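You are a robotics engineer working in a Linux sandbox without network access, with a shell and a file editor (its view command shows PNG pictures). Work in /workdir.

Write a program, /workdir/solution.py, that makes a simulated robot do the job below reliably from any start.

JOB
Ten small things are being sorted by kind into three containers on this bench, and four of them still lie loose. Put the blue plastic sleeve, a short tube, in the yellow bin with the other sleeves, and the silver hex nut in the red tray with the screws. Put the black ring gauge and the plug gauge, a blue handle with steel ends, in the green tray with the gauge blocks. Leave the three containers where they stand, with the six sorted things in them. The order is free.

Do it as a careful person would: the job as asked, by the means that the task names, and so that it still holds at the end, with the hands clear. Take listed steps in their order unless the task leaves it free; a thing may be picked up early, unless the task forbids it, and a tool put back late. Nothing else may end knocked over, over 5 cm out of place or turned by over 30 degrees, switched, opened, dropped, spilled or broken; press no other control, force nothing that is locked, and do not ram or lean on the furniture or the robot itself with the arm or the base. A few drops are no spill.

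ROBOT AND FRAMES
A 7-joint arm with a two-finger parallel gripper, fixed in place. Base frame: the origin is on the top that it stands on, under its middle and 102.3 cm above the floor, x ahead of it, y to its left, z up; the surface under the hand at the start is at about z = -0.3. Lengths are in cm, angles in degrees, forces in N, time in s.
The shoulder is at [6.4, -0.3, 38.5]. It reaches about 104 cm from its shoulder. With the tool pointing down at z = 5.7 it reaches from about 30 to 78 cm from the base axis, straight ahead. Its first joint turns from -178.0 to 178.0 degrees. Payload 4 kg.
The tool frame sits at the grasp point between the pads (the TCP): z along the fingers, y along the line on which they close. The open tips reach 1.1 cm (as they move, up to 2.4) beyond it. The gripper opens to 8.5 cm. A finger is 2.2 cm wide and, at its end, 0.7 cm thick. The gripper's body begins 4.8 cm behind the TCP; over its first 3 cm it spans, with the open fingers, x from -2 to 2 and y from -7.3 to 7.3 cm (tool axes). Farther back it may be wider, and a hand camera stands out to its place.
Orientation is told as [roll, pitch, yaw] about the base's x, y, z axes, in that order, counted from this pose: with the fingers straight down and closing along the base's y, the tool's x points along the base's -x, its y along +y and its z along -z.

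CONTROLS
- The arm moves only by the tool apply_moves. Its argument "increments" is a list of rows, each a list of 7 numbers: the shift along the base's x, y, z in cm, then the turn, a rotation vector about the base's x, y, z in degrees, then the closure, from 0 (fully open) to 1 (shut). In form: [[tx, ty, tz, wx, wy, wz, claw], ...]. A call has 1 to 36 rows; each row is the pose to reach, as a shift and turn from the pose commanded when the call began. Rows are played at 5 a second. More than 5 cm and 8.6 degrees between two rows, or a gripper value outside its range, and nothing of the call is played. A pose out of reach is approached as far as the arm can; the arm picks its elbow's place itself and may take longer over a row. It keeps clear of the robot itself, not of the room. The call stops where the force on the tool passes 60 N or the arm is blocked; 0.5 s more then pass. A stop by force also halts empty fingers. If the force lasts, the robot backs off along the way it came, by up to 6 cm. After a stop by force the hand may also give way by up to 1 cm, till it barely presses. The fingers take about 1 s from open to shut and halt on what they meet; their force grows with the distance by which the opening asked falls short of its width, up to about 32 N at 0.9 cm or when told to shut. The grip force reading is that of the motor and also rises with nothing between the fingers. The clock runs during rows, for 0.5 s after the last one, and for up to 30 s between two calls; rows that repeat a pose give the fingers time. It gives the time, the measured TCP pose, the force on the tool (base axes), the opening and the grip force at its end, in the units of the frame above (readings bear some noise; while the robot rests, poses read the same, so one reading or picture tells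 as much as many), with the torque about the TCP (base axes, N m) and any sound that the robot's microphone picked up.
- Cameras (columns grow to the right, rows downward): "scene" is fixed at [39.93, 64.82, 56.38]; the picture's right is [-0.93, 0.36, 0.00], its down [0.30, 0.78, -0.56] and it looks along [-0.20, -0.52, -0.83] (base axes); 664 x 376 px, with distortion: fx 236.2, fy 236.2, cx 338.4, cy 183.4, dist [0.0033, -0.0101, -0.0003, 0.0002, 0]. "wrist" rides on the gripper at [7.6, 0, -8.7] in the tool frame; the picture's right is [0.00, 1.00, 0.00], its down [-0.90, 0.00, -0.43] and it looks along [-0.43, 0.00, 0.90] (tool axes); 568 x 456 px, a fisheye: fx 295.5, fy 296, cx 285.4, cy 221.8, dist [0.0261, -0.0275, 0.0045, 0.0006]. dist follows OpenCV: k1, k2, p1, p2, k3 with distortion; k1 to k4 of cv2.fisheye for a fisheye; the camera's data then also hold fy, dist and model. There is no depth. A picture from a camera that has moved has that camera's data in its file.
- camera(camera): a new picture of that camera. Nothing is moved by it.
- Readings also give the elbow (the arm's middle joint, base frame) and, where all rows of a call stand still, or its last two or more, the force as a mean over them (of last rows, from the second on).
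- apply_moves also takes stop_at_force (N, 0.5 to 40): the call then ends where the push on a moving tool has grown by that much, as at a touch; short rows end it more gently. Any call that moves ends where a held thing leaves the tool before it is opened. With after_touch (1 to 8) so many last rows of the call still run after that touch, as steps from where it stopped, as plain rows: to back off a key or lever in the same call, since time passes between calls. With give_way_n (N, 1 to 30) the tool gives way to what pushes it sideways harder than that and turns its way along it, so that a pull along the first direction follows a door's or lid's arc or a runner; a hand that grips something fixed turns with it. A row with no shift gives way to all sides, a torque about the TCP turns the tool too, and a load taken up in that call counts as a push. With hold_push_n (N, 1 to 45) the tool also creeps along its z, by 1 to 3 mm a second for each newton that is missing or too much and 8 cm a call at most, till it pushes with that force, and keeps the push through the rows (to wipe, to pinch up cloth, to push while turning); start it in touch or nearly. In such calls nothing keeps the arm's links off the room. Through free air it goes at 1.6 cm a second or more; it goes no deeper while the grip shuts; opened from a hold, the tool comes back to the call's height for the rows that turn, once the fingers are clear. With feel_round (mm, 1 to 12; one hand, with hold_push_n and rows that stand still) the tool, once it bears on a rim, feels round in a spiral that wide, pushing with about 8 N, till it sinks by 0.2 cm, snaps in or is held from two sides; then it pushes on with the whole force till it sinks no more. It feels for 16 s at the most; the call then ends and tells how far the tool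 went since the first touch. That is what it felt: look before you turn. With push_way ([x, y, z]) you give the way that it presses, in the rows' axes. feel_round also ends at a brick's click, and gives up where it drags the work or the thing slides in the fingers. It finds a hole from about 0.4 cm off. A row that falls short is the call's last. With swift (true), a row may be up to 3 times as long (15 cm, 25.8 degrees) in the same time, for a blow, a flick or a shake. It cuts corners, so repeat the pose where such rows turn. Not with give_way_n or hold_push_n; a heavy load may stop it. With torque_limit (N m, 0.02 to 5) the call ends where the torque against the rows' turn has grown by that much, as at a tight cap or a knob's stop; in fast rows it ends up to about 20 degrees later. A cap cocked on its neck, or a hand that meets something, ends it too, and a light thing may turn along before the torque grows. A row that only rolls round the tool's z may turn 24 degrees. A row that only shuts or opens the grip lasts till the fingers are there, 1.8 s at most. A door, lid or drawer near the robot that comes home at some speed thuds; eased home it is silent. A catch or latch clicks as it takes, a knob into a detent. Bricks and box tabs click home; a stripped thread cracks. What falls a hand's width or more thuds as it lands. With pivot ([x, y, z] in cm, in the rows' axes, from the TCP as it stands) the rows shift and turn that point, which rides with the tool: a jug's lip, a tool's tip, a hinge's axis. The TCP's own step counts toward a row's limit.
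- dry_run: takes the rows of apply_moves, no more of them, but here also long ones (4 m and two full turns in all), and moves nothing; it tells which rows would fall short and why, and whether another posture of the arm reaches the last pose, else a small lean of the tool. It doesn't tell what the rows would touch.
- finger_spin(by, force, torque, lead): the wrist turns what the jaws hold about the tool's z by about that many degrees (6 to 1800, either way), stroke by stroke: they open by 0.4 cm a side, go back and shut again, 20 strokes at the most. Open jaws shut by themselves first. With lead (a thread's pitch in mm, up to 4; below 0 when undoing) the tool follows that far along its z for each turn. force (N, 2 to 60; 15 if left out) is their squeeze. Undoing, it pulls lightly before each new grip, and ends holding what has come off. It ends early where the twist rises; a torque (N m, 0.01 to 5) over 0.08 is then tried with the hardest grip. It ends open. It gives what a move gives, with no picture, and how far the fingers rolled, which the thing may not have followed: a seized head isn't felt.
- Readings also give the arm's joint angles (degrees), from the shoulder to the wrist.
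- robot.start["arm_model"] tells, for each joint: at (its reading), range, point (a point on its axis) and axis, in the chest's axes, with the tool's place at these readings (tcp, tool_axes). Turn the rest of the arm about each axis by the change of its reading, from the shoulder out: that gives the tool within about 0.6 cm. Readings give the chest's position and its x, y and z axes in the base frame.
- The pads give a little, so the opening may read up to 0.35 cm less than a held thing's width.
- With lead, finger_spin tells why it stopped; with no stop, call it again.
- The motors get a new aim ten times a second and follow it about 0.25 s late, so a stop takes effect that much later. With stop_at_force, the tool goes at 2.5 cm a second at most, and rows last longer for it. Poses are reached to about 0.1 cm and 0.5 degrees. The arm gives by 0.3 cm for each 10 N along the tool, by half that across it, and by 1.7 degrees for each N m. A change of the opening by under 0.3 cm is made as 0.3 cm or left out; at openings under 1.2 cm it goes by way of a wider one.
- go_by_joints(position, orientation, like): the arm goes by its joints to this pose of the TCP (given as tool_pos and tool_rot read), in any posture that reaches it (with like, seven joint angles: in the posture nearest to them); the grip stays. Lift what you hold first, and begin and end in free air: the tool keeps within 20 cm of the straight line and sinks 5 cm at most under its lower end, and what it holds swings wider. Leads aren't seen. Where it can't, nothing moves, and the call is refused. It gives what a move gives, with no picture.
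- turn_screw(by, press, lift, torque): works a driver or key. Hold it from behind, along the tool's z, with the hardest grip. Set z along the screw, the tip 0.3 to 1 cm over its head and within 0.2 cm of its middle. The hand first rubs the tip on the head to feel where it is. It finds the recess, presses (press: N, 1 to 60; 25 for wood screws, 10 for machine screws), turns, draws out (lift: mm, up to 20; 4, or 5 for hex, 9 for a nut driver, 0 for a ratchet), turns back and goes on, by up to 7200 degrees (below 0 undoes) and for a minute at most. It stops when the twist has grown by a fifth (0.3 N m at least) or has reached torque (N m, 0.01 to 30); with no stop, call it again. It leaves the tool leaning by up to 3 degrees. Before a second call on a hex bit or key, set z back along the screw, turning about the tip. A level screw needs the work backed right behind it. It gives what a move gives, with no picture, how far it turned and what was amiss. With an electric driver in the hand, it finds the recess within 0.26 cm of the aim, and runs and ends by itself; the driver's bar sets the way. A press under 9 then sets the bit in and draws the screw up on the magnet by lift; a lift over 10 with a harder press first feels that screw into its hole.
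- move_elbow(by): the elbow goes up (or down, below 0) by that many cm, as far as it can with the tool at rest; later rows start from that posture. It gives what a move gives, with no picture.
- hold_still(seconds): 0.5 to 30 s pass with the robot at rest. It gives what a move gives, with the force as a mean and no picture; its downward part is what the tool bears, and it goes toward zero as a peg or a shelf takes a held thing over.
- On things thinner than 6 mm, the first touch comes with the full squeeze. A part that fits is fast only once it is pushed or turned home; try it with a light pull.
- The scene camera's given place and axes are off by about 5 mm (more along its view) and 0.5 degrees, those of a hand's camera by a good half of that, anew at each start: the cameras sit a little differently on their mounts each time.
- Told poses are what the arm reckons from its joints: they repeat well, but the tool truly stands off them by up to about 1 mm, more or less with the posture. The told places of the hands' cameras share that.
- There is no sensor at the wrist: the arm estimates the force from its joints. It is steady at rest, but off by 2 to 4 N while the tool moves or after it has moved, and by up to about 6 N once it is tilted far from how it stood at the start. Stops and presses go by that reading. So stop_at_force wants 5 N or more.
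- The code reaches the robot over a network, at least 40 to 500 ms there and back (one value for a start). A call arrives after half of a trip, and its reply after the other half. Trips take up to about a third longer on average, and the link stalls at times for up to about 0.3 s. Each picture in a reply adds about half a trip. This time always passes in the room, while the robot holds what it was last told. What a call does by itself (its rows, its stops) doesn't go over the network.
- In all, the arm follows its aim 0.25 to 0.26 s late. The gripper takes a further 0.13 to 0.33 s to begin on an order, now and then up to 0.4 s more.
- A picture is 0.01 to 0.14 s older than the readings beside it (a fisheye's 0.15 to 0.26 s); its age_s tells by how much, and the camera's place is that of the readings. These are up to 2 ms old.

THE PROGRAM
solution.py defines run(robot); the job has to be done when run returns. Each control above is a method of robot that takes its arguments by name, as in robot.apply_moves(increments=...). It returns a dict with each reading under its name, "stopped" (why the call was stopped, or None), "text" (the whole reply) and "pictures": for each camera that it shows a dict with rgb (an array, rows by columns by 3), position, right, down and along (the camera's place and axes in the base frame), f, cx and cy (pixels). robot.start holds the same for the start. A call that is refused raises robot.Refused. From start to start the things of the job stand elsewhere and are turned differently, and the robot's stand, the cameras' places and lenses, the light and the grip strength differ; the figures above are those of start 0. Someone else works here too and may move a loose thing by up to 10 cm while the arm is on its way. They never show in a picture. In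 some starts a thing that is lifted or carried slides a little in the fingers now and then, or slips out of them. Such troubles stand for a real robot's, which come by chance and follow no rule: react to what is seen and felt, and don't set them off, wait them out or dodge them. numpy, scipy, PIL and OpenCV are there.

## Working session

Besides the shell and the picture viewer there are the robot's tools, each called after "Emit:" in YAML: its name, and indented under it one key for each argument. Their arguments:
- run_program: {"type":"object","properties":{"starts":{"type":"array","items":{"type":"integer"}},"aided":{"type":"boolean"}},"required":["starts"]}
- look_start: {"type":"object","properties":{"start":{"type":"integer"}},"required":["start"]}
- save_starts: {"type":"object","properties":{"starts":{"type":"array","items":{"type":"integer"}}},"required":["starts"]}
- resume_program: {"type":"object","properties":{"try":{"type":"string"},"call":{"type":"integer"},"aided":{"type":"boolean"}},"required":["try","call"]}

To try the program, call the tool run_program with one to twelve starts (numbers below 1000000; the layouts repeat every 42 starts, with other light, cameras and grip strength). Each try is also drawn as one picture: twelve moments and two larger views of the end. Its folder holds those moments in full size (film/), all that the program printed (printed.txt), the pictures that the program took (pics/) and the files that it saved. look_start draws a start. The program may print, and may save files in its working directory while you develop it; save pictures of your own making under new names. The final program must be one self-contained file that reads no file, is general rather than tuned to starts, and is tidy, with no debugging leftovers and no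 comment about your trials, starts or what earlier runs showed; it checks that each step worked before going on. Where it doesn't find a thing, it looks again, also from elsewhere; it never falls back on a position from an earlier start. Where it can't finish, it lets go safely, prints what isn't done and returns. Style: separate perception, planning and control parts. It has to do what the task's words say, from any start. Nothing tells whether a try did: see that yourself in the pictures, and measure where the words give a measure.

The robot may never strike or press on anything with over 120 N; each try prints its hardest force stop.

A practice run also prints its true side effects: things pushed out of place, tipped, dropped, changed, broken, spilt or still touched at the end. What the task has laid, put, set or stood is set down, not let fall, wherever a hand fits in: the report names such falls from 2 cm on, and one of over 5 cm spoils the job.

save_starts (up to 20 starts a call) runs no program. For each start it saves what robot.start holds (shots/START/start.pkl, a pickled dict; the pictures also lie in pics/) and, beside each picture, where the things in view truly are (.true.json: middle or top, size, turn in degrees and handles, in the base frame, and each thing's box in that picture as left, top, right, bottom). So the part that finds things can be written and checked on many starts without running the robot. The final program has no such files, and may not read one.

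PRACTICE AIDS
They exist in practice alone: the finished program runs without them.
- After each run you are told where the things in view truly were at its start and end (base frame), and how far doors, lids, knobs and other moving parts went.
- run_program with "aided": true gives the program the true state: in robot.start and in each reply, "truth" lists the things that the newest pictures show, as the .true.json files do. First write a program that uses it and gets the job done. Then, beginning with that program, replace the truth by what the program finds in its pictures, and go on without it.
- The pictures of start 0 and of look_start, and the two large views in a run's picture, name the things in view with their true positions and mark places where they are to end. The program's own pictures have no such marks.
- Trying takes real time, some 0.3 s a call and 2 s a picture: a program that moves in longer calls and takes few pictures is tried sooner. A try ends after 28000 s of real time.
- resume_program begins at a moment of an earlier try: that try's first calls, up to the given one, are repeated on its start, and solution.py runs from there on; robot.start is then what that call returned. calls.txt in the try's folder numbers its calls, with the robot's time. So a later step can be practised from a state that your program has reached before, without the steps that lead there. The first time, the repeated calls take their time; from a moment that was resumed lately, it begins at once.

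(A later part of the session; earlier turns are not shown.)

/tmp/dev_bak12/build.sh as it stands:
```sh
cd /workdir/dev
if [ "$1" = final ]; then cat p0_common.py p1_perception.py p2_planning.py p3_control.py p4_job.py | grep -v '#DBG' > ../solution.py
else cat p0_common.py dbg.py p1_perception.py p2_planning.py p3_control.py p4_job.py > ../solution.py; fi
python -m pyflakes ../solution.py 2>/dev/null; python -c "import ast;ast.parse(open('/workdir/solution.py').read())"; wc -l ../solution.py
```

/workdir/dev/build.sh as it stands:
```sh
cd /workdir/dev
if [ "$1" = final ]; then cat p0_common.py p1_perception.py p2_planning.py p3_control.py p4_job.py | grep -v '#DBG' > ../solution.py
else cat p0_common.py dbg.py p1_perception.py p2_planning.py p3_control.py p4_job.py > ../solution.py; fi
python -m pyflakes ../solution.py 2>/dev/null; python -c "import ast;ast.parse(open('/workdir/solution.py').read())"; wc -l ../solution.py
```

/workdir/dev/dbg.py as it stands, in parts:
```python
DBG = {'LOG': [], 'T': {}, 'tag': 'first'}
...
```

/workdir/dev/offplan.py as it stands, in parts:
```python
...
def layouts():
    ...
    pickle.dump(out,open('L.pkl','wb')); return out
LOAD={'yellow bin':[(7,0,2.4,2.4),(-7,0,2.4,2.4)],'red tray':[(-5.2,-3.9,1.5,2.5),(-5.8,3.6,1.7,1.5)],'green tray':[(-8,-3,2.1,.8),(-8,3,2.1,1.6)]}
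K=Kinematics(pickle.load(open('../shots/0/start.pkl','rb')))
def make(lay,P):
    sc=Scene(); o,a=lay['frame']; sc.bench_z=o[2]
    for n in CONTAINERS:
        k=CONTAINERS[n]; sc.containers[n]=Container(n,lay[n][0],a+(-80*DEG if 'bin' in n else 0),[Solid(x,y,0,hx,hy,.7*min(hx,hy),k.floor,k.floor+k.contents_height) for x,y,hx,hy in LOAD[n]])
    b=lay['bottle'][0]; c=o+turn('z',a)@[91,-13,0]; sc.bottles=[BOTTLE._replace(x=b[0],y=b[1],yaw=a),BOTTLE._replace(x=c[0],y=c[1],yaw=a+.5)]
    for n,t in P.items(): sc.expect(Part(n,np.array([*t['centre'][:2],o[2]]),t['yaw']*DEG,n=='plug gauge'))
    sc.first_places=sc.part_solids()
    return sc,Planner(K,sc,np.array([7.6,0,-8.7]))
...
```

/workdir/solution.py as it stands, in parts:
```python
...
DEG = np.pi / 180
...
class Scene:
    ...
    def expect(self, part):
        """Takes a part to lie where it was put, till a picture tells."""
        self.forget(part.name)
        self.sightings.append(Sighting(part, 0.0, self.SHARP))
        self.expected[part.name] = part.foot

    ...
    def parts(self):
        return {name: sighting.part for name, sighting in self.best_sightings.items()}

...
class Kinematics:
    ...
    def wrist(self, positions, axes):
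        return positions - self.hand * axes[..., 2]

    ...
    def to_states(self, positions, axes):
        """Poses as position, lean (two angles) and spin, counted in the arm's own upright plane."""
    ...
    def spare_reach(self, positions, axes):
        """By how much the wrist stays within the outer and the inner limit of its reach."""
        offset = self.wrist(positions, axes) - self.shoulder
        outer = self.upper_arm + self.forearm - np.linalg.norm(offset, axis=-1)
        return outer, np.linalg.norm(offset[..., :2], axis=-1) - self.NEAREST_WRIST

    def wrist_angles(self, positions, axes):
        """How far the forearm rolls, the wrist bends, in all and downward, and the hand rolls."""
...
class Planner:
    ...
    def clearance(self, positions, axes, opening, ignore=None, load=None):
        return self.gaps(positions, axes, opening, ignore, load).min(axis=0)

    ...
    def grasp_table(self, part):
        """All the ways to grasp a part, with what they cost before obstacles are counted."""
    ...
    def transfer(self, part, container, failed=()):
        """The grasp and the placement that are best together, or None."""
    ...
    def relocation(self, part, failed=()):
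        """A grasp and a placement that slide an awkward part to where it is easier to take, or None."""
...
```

View /workdir/dev/m1.png

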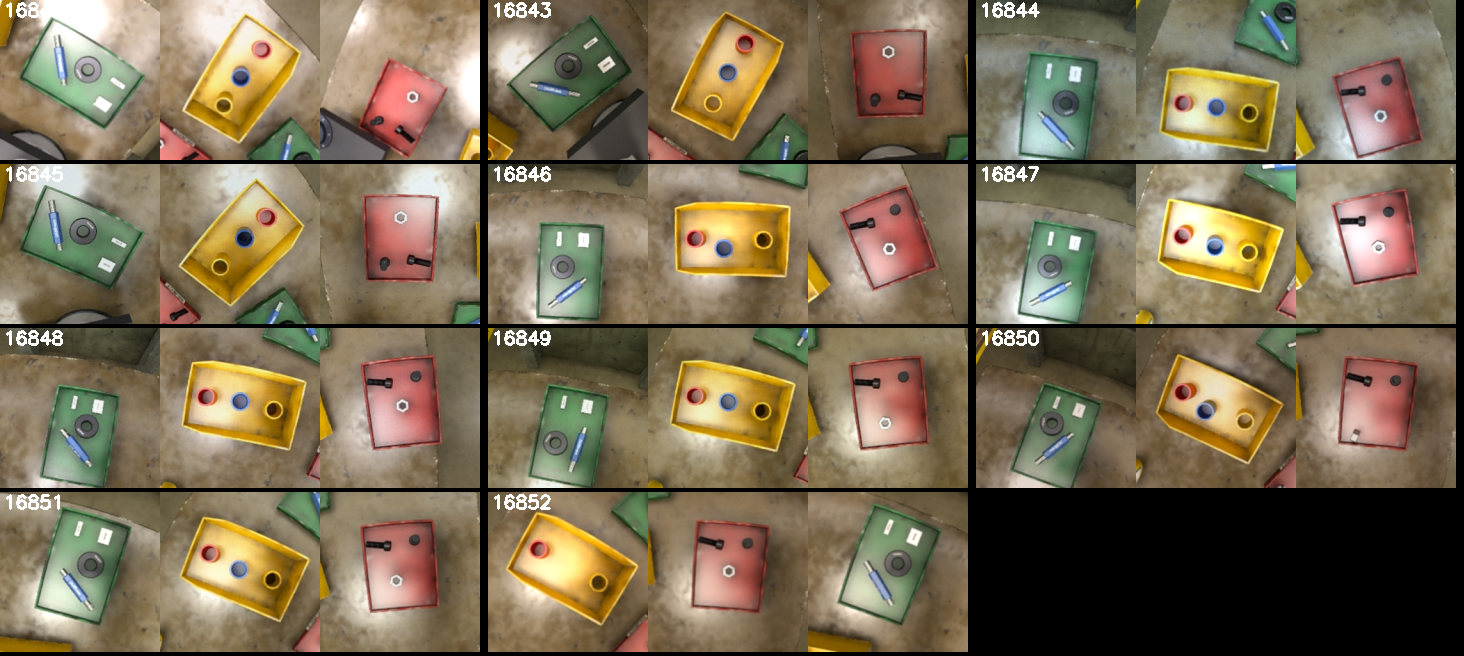

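View /workdir/runs/038_start16852/film.png

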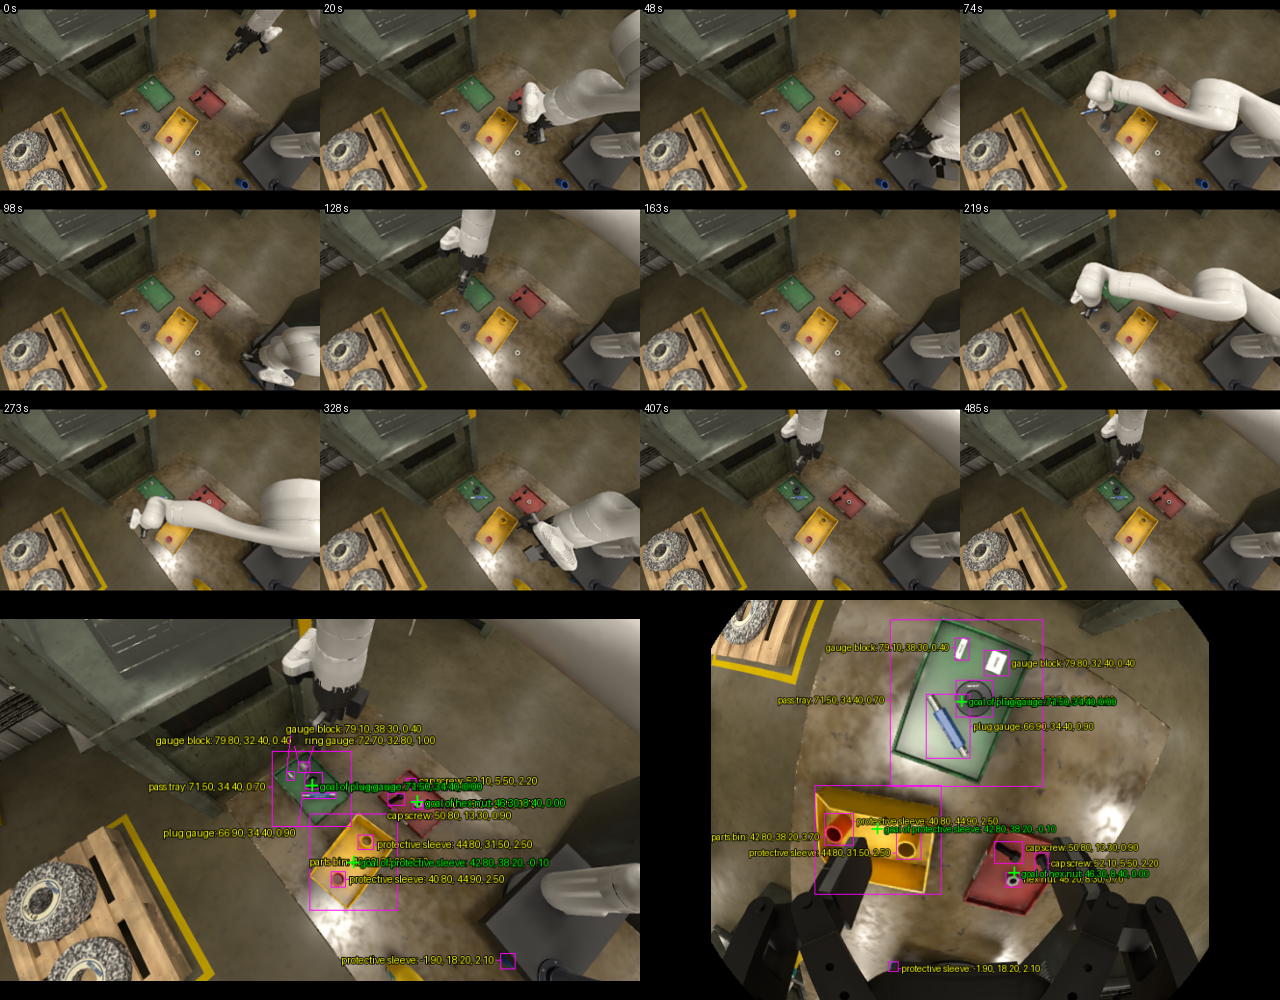

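```bash
cd /workdir/dev && sh build.sh && cat > t21.py <<'E'
from offplan import *
L=layouts(); sc,pl=make(*L[10]); p=sc.parts['sleeve']; sc.expect(replace(p,foot=np.array([-1.9,18.2,p.foot[2]]))); p=sc.parts['sleeve']
T=pl.grasp_table(p); cols=DBG['cols']; g=pl.clearance(T.position,T.axes,4.2,'sleeve'); fin=np.isfinite(T.cost)
print('poses',len(g),'room',(g>.1).sum(),'in joint limits',fin.sum(),'both',((g>.1)&fin).sum(),'best gap within limits',g[fin].max() if fin.any() else None)
fr,bend,droop,hr=K.wrist_angles(T.position,T.axes); W=K.wrist(T.position,T.axes)
for i in np.flatnonzero(g>.1)[np.argsort(bend[g>.1])][:6]: print(cols[i][:3],round(float(g[i]),1),'wrist',W[i].round(),'bend',round(bend[i]/DEG),'spin',round(K.to_states(T.position[i],T.axes[i])[5]/DEG),np.round(K.spare_reach(T.position[i],T.axes[i])),T.cost[i].round(1))
print(pl.transfer(p,sc.containers['yellow bin']) is not None, pl.relocation(p) is not None)
E
python t21.py; sh build.sh final; cmp ../solution.py cand_037.py
```

```text
2009 ../solution.py
poses 3564 room 0 in joint limits 872 both 0 best gap within limits -1.576111602783203
False False
1935 ../solution.py
```

Emit:
run_program:
  starts: [16853,16854,16855,16856,16857,16858,16859,16860,16861,16862,16863]

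```text
start 16853: the program ran to its end; ended at 254 s after 125 calls; force stops 0; side effects: none; picture: runs/039_start16853/film.png
truly, at the start (base frame, cm): protective sleeve middle [67.1, -23.1, 2.2], turned 54.0 degrees; yellow parts bin top [36.9, -31.9, 0.0], turned 12.0 degrees; hex nut middle [58.3, 5.7, 0.3], turned -139.0 degrees; reject tray top [35.7, -1.9, 0.1], turned 2.0 degrees; ring gauge middle [21.7, -44.9, 0.6], turned 134.0 degrees; pass tray top [8.7, -26.0, 0.1], turned 2.0 degrees; plug gauge middle [1.0, -44.0, 0.5], turned 119.0 degrees; spray bottle trigger middle [63.7, -40.8, 22.1], turned to -0.0 degrees (shut 0.0, open 20.0); protective sleeve middle [35.4, -25.0, 2.6], turned 2.0 degrees; spray bottle middle [67.4, -40.6, 13.0], turned 2.0 degrees; parts bin middle [36.9, -31.9, 3.8], turned 12.0 degrees; protective sleeve middle [38.4, -38.7, 2.6], turned 2.0 degrees; cap screw middle [30.8, -6.5, 1.0], turned 2.0 degrees; reject tray middle [35.7, -1.9, 0.8], turned 2.0 degrees
truly, at the end (base frame, cm): protective sleeve middle [38.2, -32.6, 1.9], turned 153.0 degrees; yellow parts bin top [36.9, -31.9, 0.0], turned 12.0 degrees; hex nut middle [40.7, -2.8, 0.8], turned -120.0 degrees; reject tray top [35.7, -1.9, 0.1], turned 2.0 degrees; ring gauge middle [7.7, -28.1, 1.1], turned 84.0 degrees; pass tray top [8.7, -26.0, 0.1], turned 2.0 degrees; plug gauge middle [13.1, -25.5, 1.0], turned 128.0 degrees; cap screw middle [30.0, 1.4, 2.3], turned 2.0 degrees; cap screw middle [30.8, -6.5, 1.0], turned 2.0 degrees; reject tray middle [35.7, -1.9, 0.8], turned 2.0 degrees; protective sleeve middle [35.4, -25.0, 2.6], turned 2.0 degrees; parts bin middle [36.9, -31.9, 3.8], turned 12.0 degrees
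truly, parts that move: spray bottle trigger turns from 0 (shut) to 20 (open) degrees: -0 at the start, -0 to -0 on the way, -0 at the end
The sleeve: it didn't come up with the hand.
The sleeve: the move was stopped: stopped in row 8: the held thing left the tool; the commanded pose is now the measured one.

start 16854: the program ran to its end; ended at 191 s after 104 calls; force stops 0; side effects: none; picture: runs/039_start16854/film.png
truly, at the start (base frame, cm): protective sleeve middle [55.7, 6.5, 2.6], turned 81.0 degrees; yellow parts bin top [47.8, -11.2, 0.3], turned 49.0 degrees; hex nut middle [62.5, 27.6, 0.7], turned -170.0 degrees; reject tray top [28.8, 12.1, 0.4], turned 39.0 degrees; ring gauge middle [44.2, -28.8, 0.9], turned -116.0 degrees; pass tray top [21.7, -23.5, 0.4], turned 39.0 degrees; plug gauge middle [9.6, -36.4, 0.9], turned 152.0 degrees; pass tray middle [21.7, -23.5, 1.1], turned 39.0 degrees; gauge block middle [17.5, -30.9, 0.9], turned 39.0 degrees; gauge block middle [13.7, -26.2, 0.9], turned 39.0 degrees; parts bin middle [47.8, -11.2, 4.2], turned 49.0 degrees; protective sleeve middle [42.5, -6.6, 3.0], turned 39.0 degrees; protective sleeve middle [53.2, -15.7, 3.0], turned 39.0 degrees
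truly, at the end (base frame, cm): protective sleeve middle [47.9, -10.9, 3.0], turned 71.0 degrees; yellow parts bin top [47.8, -11.2, 0.3], turned 49.0 degrees; hex nut middle [33.9, 15.2, 1.2], turned -139.0 degrees; reject tray top [28.8, 12.1, 0.4], turned 39.0 degrees; ring gauge middle [22.4, -25.4, 1.4], turned -126.0 degrees; pass tray top [21.7, -23.5, 0.4], turned 39.0 degrees; plug gauge middle [25.1, -20.2, 1.4], turned 161.0 degrees; cap screw middle [27.7, 5.4, 1.4], turned 39.0 degrees; cap screw middle [22.4, 11.3, 2.6], turned 39.0 degrees; reject tray middle [28.8, 12.1, 1.1], turned 39.0 degrees; protective sleeve middle [42.5, -6.6, 3.0], turned 39.0 degrees; parts bin middle [47.8, -11.2, 4.2], turned 49.0 degrees
truly, parts that move: spray bottle trigger turns from 0 (shut) to 20 (open) degrees: -0 at the start, -0 to -0 on the way, -0 at the end

start 16855: the program ran to its end; ended at 229 s after 114 calls; force stops 0; side effects: none; picture: runs/039_start16855/film.png
truly, at the start (base frame, cm): protective sleeve middle [40.6, -1.0, 2.5], turned -31.0 degrees; yellow parts bin top [50.1, -14.4, 0.2], turned 147.0 degrees; hex nut middle [34.3, -10.8, 0.6], turned -139.0 degrees; reject tray top [29.8, -36.5, 0.3], turned 137.0 degrees; ring gauge middle [72.9, -15.6, 0.8], turned 161.0 degrees; pass tray top [66.0, -38.6, 0.3], turned 137.0 degrees; plug gauge middle [75.8, -29.7, 0.8], turned 138.0 degrees; protective sleeve middle [46.3, -20.3, 2.9], turned 137.0 degrees; parts bin middle [50.1, -14.4, 4.1], turned 147.0 degrees; protective sleeve middle [53.9, -8.5, 2.9], turned 137.0 degrees; spray bottle trigger middle [37.5, 10.7, 22.4], turned to -0.0 degrees (shut 0.0, open 20.0); cap screw middle [36.5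, -36.7, 1.3], turned 137.0 degrees; pass tray middle [66.0, -38.6, 1.0], turned 137.0 degrees; reject tray middle [29.8, -36.5, 1.0], turned 137.0 degrees; cap screw middle [31.4, -42.8, 2.5], turned 137.0 degrees; spray bottle middle [34.8, 13.2, 13.3], turned 137.0 degrees
truly, at the end (base frame, cm): protective sleeve middle [50.1, -14.3, 2.9], turned -110.0 degrees; yellow parts bin top [50.1, -14.4, 0.2], turned 147.0 degrees; hex nut middle [29.1, -35.7, 1.1], turned 154.0 degrees; reject tray top [29.8, -36.5, 0.3], turned 137.0 degrees; ring gauge middle [65.7, -40.3, 1.3], turned 71.0 degrees; pass tray top [66.0, -38.6, 0.3], turned 137.0 degrees; plug gauge middle [61.7, -35.0, 1.3], turned -173.0 degrees; reject tray middle [29.8, -36.5, 1.0], turned 137.0 degrees; cap screw middle [31.5, -42.8, 2.5], turned 137.0 degrees; cap screw middle [36.5, -36.7, 1.3], turned 137.0 degrees; protective sleeve middle [46.3, -20.3, 2.9], turned 137.0 degrees; parts bin middle [50.1, -14.4, 4.1], turned 147.0 degrees
truly, parts that move: spray bottle trigger turns from 0 (shut) to 20 (open) degrees: -0 at the start, -0 to -0 on the way, -0 at the end
The hex nut: the move was stopped: stopped in row 3: the held thing left the tool; the commanded pose is now the measured one.

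start 16856: the program ran to its end; ended at 250 s after 120 calls; force stops 0; side effects: none; picture: runs/039_start16856/film.png
truly, at the start (base frame, cm): protective sleeve middle [63.5, 36.1, 1.8], turned 14.0 degrees; yellow parts bin top [52.2, 5.3, -0.5], turned 54.0 degrees; hex nut middle [70.1, 16.9, -0.1], turned 22.0 degrees; reject tray top [31.3, 26.7, -0.4], turned 44.0 degrees; ring gauge middle [46.1, -16.7, 0.1], turned -48.0 degrees; pass tray top [27.3, -9.3, -0.4], turned 44.0 degrees; plug gauge middle [19.9, -39.3, 0.1], turned -68.0 degrees; protective sleeve middle [57.9, 1.2, 2.2], turned 44.0 degrees; parts bin middle [52.2, 5.3, 3.4], turned 54.0 degrees; pass tray middle [27.3, -9.3, 0.3], turned 44.0 degrees; gauge block middle [23.6, -17.0, 0.1], turned 44.0 degrees; protective sleeve middle [46.5, 9.4, 2.2], turned 44.0 degrees
truly, at the end (base frame, cm): protective sleeve middle [52.2, 5.5, 2.2], turned -95.0 degrees; yellow parts bin top [52.2, 5.3, -0.5], turned 54.0 degrees; hex nut middle [35.0, 30.3, 0.4], turned 164.0 degrees; reject tray top [31.3, 26.7, -0.4], turned 44.0 degrees; ring gauge middle [28.1, -11.2, 0.6], turned -107.0 degrees; pass tray top [27.3, -9.3, -0.4], turned 44.0 degrees; plug gauge middle [31.5, -5.9, 0.6], turned -8.0 degrees; cap screw middle [30.7, 20.1, 0.6], turned 44.0 degrees; cap screw middle [24.9, 25.4, 1.8], turned 44.0 degrees; reject tray middle [31.3, 26.7, 0.3], turned 44.0 degrees; protective sleeve middle [46.5, 9.4, 2.2], turned 44.0 degrees; parts bin middle [52.2, 5.3, 3.4], turned 54.0 degrees
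truly, parts that move: spray bottle trigger turns from 0 (shut) to 20 (open) degrees: -0 at the start, -0 to -0 on the way, -0 at the end
The hex nut: the fingers shut to 1.6 cm, not to its width.

start 16857: the program ran to its end; ended at 202 s after 104 calls; force stops 0; side effects: none; picture: runs/039_start16857/film.png
truly, at the start (base frame, cm): protective sleeve middle [27.8, 74.9, 1.8], turned -141.0 degrees; yellow parts bin top [35.1, 41.0, -0.5], turned 97.0 degrees; hex nut middle [16.6, 43.7, -0.1], turned 89.0 degrees; reject tray top [5.2, 42.5, -0.4], turned 87.0 degrees; ring gauge middle [40.9, 16.3, 0.1], turned 109.0 degrees; pass tray top [26.7, 13.4, -0.4], turned 87.0 degrees; plug gauge middle [42.5, 3.3, 0.1], turned 68.0 degrees; cap screw middle [9.3, 37.2, 0.6], turned 87.0 degrees; reject tray middle [5.2, 42.5, 0.3], turned 87.0 degrees; cap screw middle [1.4, 37.2, 1.8], turned 87.0 degrees; protective sleeve middle [28.2, 40.1, 2.2], turned 87.0 degrees; parts bin middle [35.1, 41.0, 3.4], turned 97.0 degrees; spray bottle trigger middle [46.4, 66.7, 21.6], turned to -0.0 degrees (shut 0.0, open 20.0); protective sleeve middle [42.1, 41.8, 2.2], turned 87.0 degrees
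truly, at the end (base frame, cm): protective sleeve middle [35.0, 40.5, 2.2], turned 107.0 degrees; hex nut middle [8.3, 46.5, 0.4], turned 80.0 degrees; reject tray top [5.2, 42.5, -0.4], turned 87.0 degrees; ring gauge middle [29.6, 13.5, 0.6], turned 79.0 degrees; pass tray top [26.7, 13.4, -0.4], turned 87.0 degrees; plug gauge middle [25.2, 17.0, 0.6], turned 68.0 degrees; protective sleeve middle [28.2, 40.1, 2.2], turned 87.0 degrees; cap screw middle [9.3, 37.2, 0.6], turned 87.0 degrees; reject tray middle [5.2, 42.5, 0.3], turned 87.0 degrees; spray bottle trigger middle [46.4, 66.7, 21.6], turned to -0.0 degrees (shut 0.0, open 20.0); parts bin middle [35.1, 41.0, 3.4], turned 97.0 degrees; cap screw middle [1.4, 37.2, 1.8], turned 87.0 degrees; protective sleeve middle [42.1, 41.9, 2.2], turned 87.0 degrees
truly, parts that move: spray bottle trigger turns from 0 (shut) to 20 (open) degrees: -0 at the start, -0 to -0 on the way, -0 at the end

start 16858: the program ran to its end; ended at 210 s after 108 calls; force stops 0; side effects: none; picture: runs/039_start16858/film.png
truly, at the start (base frame, cm): protective sleeve middle [29.5, 17.7, 1.8], turned 36.0 degrees; yellow parts bin top [25.8, 53.1, -0.5], turned -126.0 degrees; hex nut middle [17.4, 21.2, -0.1], turned 147.0 degrees; reject tray top [46.4, 31.4, -0.4], turned -136.0 degrees; ring gauge middle [26.2, 74.2, 0.1], turned 10.0 degrees; pass tray top [50.9, 67.3, -0.4], turned -136.0 degrees; plug gauge middle [42.7, 87.0, 0.1], turned 68.0 degrees; spray bottle trigger middle [-0.2, 42.3, 21.7], turned to -0.0 degrees (shut 0.0, open 20.0); spray bottle middle [-2.8, 39.8, 12.6], turned -136.0 degrees; parts bin middle [25.8, 53.1, 3.4], turned -126.0 degrees; protective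 sleeve middle [20.1, 57.3, 2.2], turned -136.0 degrees; protective sleeve middle [31.4, 49.0, 2.2], turned -136.0 degrees; cap screw middle [47.1, 38.1, 0.6], turned -136.0 degrees; reject tray middle [46.4, 31.4, 0.3], turned -136.0 degrees
truly, at the end (base frame, cm): protective sleeve middle [26.5, 54.0, 2.2], turned -84.0 degrees; yellow parts bin top [25.8, 53.1, -0.5], turned -126.0 degrees; hex nut middle [44.9, 30.1, 0.4], turned 177.0 degrees; reject tray top [46.4, 31.4, -0.4], turned -136.0 degrees; ring gauge middle [51.0, 70.3, 0.6], turned 19.0 degrees; pass tray top [50.9, 67.3, -0.4], turned -136.0 degrees; plug gauge middle [48.4, 64.9, 0.6], turned -1.0 degrees; reject tray middle [46.4, 31.4, 0.3], turned -136.0 degrees; cap screw middle [52.8, 32.6, 1.8], turned -136.0 degrees; cap screw middle [47.1, 38.1, 0.6], turned -136.0 degrees; protective sleeve middle [31.4, 49.0, 2.2], turned -136.0 degrees; parts bin middle [25.8, 53.1, 3.4], turned -126.0 degrees
truly, parts that move: spray bottle trigger turns from 0 (shut) to 20 (open) degrees: -0 at the start, -0 to -0 on the way, -0 at the end

start 16859: the program ran to its end; ended at 224 s after 101 calls; force stops 0; side effects: none; picture: runs/039_start16859/film.png
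truly, at the start (base frame, cm): protective sleeve middle [13.9, 23.8, 2.3], turned 169.0 degrees; yellow parts bin top [38.6, 24.6, 0.1], turned -174.0 degrees; hex nut middle [30.0, 8.6, 0.4], turned 155.0 degrees; reject tray top [36.6, -5.4, 0.2], turned 176.0 degrees; ring gauge middle [77.7, 33.8, 0.7], turned 170.0 degrees; pass tray top [66.1, 15.7, 0.2], turned 176.0 degrees; plug gauge middle [65.2, 32.9, 0.6], turned 126.0 degrees; spray bottle trigger middle [13.1, 36.4, 22.2], turned to -0.0 degrees (shut 0.0, open 20.0); spray bottle middle [9.4, 36.6, 13.2], turned 176.0 degrees; protective sleeve middle [37.9, 31.5, 2.7], turned 176.0 degrees; parts bin middle [38.6, 24.6, 3.9], turned -174.0 degrees
truly, at the end (base frame, cm): protective sleeve middle [37.7, 24.5, 2.7], turned 179.0 degrees; yellow parts bin top [38.6, 24.6, 0.1], turned -174.0 degrees; hex nut middle [35.7, -4.4, 0.9], turned 114.0 degrees; reject tray top [36.6, -5.4, 0.2], turned 176.0 degrees; ring gauge middle [67.0, 14.8, 1.2], turned 110.0 degrees; pass tray top [66.1, 15.7, 0.2], turned 176.0 degrees; plug gauge middle [60.7, 17.5, 1.1], turned -138.0 degrees; cap screw middle [41.8, -9.2, 2.4], turned 176.0 degrees; cap screw middle [41.9, -1.3, 1.2], turned 176.0 degrees; reject tray middle [36.6, -5.4, 0.9], turned 176.0 degrees; protective sleeve middle [39.4, 17.6, 2.7], turned 176.0 degrees; parts bin middle [38.6, 24.6, 3.9], turned -174.0 degrees
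truly, parts that move: spray bottle trigger turns from 0 (shut) to 20 (open) degrees: -0 at the start, -0 to -0 on the way, -0 at the end
The plug gauge: the move was stopped: stopped in row 4: the held thing left the tool; the commanded pose is now the measured one.

start 16860: the program ran to its end; ended at 227 s after 108 calls; force stops 0; side effects: none; picture: runs/039_start16860/film.png
truly, at the start (base frame, cm): protective sleeve middle [61.2, 18.7, 1.7], turned -73.0 degrees; yellow parts bin top [48.4, -4.8, -0.5], turned 57.0 degrees; hex nut middle [49.8, 29.7, -0.2], turned -148.0 degrees; reject tray top [26.4, 15.6, -0.4], turned 47.0 degrees; ring gauge middle [41.8, -25.8, 0.1], turned -76.0 degrees; pass tray top [24.2, -20.6, -0.4], turned 47.0 degrees; plug gauge middle [24.7, -45.0, 0.0], turned 148.0 degrees; gauge block middle [20.9, -28.5, 0.0], turned 47.0 degrees; pass tray middle [24.2, -20.6, 0.3], turned 47.0 degrees; protective sleeve middle [54.2, -8.6, 2.1], turned 47.0 degrees; parts bin middle [48.4, -4.8, 3.3], turned 57.0 degrees; gauge block middle [16.5, -24.4, 0.0], turned 47.0 degrees; protective sleeve middle [42.5, -1.0, 2.1], turned 47.0 degrees
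truly, at the end (base frame, cm): protective sleeve middle [47.7, -5.6, 2.1], turned -115.0 degrees; yellow parts bin top [48.4, -4.8, -0.5], turned 57.0 degrees; hex nut middle [30.3, 18.5, 0.3], turned -147.0 degrees; reject tray top [26.4, 15.6, -0.4], turned 47.0 degrees; ring gauge middle [25.7, -21.9, 0.6], turned -106.0 degrees; pass tray top [24.2, -20.6, -0.4], turned 47.0 degrees; plug gauge middle [27.6, -16.1, 0.5], turned 168.0 degrees; cap screw middle [20.1, 13.9, 1.8], turned 47.0 degrees; cap screw middle [26.1, 8.9, 0.6], turned 47.0 degrees; reject tray middle [26.4, 15.6, 0.3], turned 47.0 degrees; protective sleeve middle [42.5, -1.0, 2.1], turned 47.0 degrees; parts bin middle [48.4, -4.8, 3.3], turned 57.0 degrees
truly, parts that move: spray bottle trigger turns from 0 (shut) to 20 (open) degrees: -0 at the start, -0 to -0 on the way, -0 at the end
The sleeve: it no longer lies where it was seen.

start 16861: the program ran to its end; ended at 317 s after 156 calls; force stops 0; side effects: none; picture: runs/039_start16861/film.png
truly, at the start (base frame, cm): protective sleeve middle [7.5, 26.9, 2.0], turned 143.0 degrees; yellow parts bin top [24.7, 61.1, -0.2], turned -126.0 degrees; hex nut middle [4.6, 40.2, 0.1], turned -60.0 degrees; reject tray top [45.6, 39.6, -0.1], turned -136.0 degrees; ring gauge middle [33.9, 80.8, 0.4], turned 159.0 degrees; pass tray top [49.7, 75.6, -0.1], turned -136.0 degrees; plug gauge middle [39.2, 90.6, 0.3], turned -51.0 degrees; protective sleeve middle [30.4, 57.0, 2.4], turned -136.0 degrees; parts bin middle [24.7, 61.1, 3.6], turned -126.0 degrees; cap screw middle [46.2, 46.3, 0.8], turned -136.0 degrees; protective sleeve middle [19.1, 65.3, 2.4], turned -136.0 degrees; reject tray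 middle [45.6, 39.6, 0.6], turned -136.0 degrees; cap screw middle [52.0, 40.9, 2.1], turned -136.0 degrees; spray bottle middle [-3.8, 47.5, 12.8], turned -136.0 degrees
truly, at the end (base frame, cm): protective sleeve middle [25.4, 62.0, 2.4], turned 12.0 degrees; yellow parts bin top [24.7, 61.1, -0.2], turned -126.0 degrees; hex nut middle [42.1, 37.6, 0.6], turned -48.0 degrees; reject tray top [45.6, 39.6, -0.1], turned -136.0 degrees; ring gauge middle [49.3, 77.6, 0.9], turned 142.0 degrees; pass tray top [49.7, 75.6, -0.1], turned -136.0 degrees; plug gauge middle [49.1, 71.0, 0.8], turned -153.0 degrees; cap screw middle [52.0, 40.9, 2.1], turned -136.0 degrees; cap screw middle [46.2, 46.3, 0.8], turned -136.0 degrees; reject tray middle [45.6, 39.6, 0.6], turned -136.0 degrees; protective sleeve middle [30.4, 57.0, 2.4], turned -136.0 degrees; parts bin middle [24.7, 61.1, 3.6], turned -126.0 degrees
truly, parts that move: spray bottle trigger turns from 0 (shut) to 20 (open) degrees: -0 at the start, -0 to -0 on the way, -0 at the end
The sleeve: the move was stopped: stopped in row 6: the held thing left the tool; the commanded pose is now the measured one.
The hex nut: the fingers shut to 1.6 cm, not to its width.
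The plug gauge: the move was stopped: stopped in row 3: the held thing left the tool; the commanded pose is now the measured one.

start 16862: the program ran to its end; ended at 287 s after 160 calls; force stops 0; side effects: none; picture: runs/039_start16862/film.png
truly, at the start (base frame, cm): protective sleeve middle [39.5, 32.6, 2.6], turned -77.0 degrees; yellow parts bin top [57.4, 15.4, 0.4], turned -168.0 degrees; hex nut middle [17.2, 8.3, 0.7], turned -13.0 degrees; reject tray top [58.6, -14.6, 0.5], turned -178.0 degrees; ring gauge middle [95.0, 38.3, 1.0], turned -164.0 degrees; pass tray top [85.6, 9.6, 0.5], turned -178.0 degrees; plug gauge middle [87.6, 37.3, 0.9], turned -99.0 degrees; cap screw middle [63.5, -10.0, 1.4], turned -178.0 degrees; reject tray middle [58.6, -14.6, 1.2], turned -178.0 degrees; cap screw middle [64.3, -17.8, 2.7], turned -178.0 degrees; protective sleeve middle [58.9, 8.6, 3.0], turned -178.0 degrees; parts bin middle [57.4, 15.4, 4.2], turned -168.0 degrees; spray bottle trigger middle [30.7, 24.3, 22.5], turned to -0.0 degrees (shut 0.0, open 20.0)
truly, at the end (base frame, cm): protective sleeve middle [57.5, 15.6, 3.0], turned -57.0 degrees; yellow parts bin top [57.4, 15.4, 0.4], turned -168.0 degrees; hex nut middle [57.7, -13.5, 1.2], turned 11.0 degrees; reject tray top [58.6, -14.6, 0.5], turned -178.0 degrees; ring gauge middle [86.9, 12.8, 1.5], turned 125.0 degrees; pass tray top [85.6, 9.6, 0.5], turned -178.0 degrees; plug gauge middle [82.5, 6.8, 1.4], turned 172.0 degrees; cap screw middle [64.3, -17.8, 2.7], turned -178.0 degrees; reject tray middle [58.6, -14.6, 1.2], turned -178.0 degrees; cap screw middle [63.5, -10.0, 1.4], turned -178.0 degrees; protective sleeve middle [58.9, 8.6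, 3.0], turned -178.0 degrees; parts bin middle [57.4, 15.4, 4.2], turned -168.0 degrees
truly, parts that move: spray bottle trigger turns from 0 (shut) to 20 (open) degrees: -0 at the start, -0 to -0 on the way, -0 at the end
The hex nut: it didn't come up with the hand.
The hex nut: the move was stopped: stopped in row 5: the held thing left the tool; the commanded pose is now the measured one.
The hex nut: the move was stopped: stopped in row 5: the held thing left the tool; the commanded pose is now the measured one.

start 16863: the program ran to its end; ended at 246 s after 118 calls; force stops 0; side effects: none; picture: runs/039_start16863/film.png
truly, at the start (base frame, cm): protective sleeve middle [31.1, -0.1, 2.0], turned -106.0 degrees; yellow parts bin top [49.6, -18.6, -0.3], turned 138.0 degrees; hex nut middle [23.9, -18.1, 0.1], turned -98.0 degrees; reject tray top [26.1, -37.3, -0.2], turned 128.0 degrees; ring gauge middle [76.9, -31.3, 0.3], turned 28.0 degrees; pass tray top [61.5, -44.9, -0.2], turned 128.0 degrees; plug gauge middle [85.4, -52.6, 0.3], turned -98.0 degrees; cap screw middle [26.8, -43.8, 2.0], turned 128.0 degrees; reject tray middle [26.1, -37.3, 0.5], turned 128.0 degrees; cap screw middle [32.7, -38.5, 0.8], turned 128.0 degrees; protective sleeve middle [45.0, -23.9, 2.4], turned 128.0 degrees; parts bin middle [49.6, -18.6, 3.6], turned 138.0 degrees; protective sleeve middle [54.2, -13.4, 2.4], turned 128.0 degrees
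truly, at the end (base frame, cm): protective sleeve middle [51.8, -20.9, 2.4], turned -137.0 degrees; yellow parts bin top [49.6, -18.6, -0.3], turned 138.0 degrees; hex nut middle [24.9, -35.9, 0.6], turned -109.0 degrees; reject tray top [26.1, -37.3, -0.2], turned 128.0 degrees; ring gauge middle [63.6, -44.6, 0.8], turned 48.0 degrees; pass tray top [61.5, -44.9, -0.2], turned 128.0 degrees; plug gauge middle [58.5, -41.4, 0.8], turned -108.0 degrees; reject tray middle [26.1, -37.3, 0.5], turned 128.0 degrees; cap screw middle [26.8, -43.8, 2.0], turned 128.0 degrees; cap screw middle [32.7, -38.5, 0.8], turned 128.0 degrees; protective sleeve middle [45.0, -23.9, 2.4], turned 128.0 degrees; parts bin middle [49.6, -18.6, 3.6], turned 138.0 degrees; spray bottle trigger middle [41.1, 8.2, 21.8], turned to -0.0 degrees (shut 0.0, open 20.0)
truly, parts that move: spray bottle trigger turns from 0 (shut) to 20 (open) degrees: -0 at the start, -0 to -0 on the way, -0 at the end
```

```bash
cd /workdir && cmp solution.py dev/cand_037.py && echo same && wc -l solution.py && ls
```

```text
same
1935 solution.py
dev
pics
runs
shots
solution.py
start0
```

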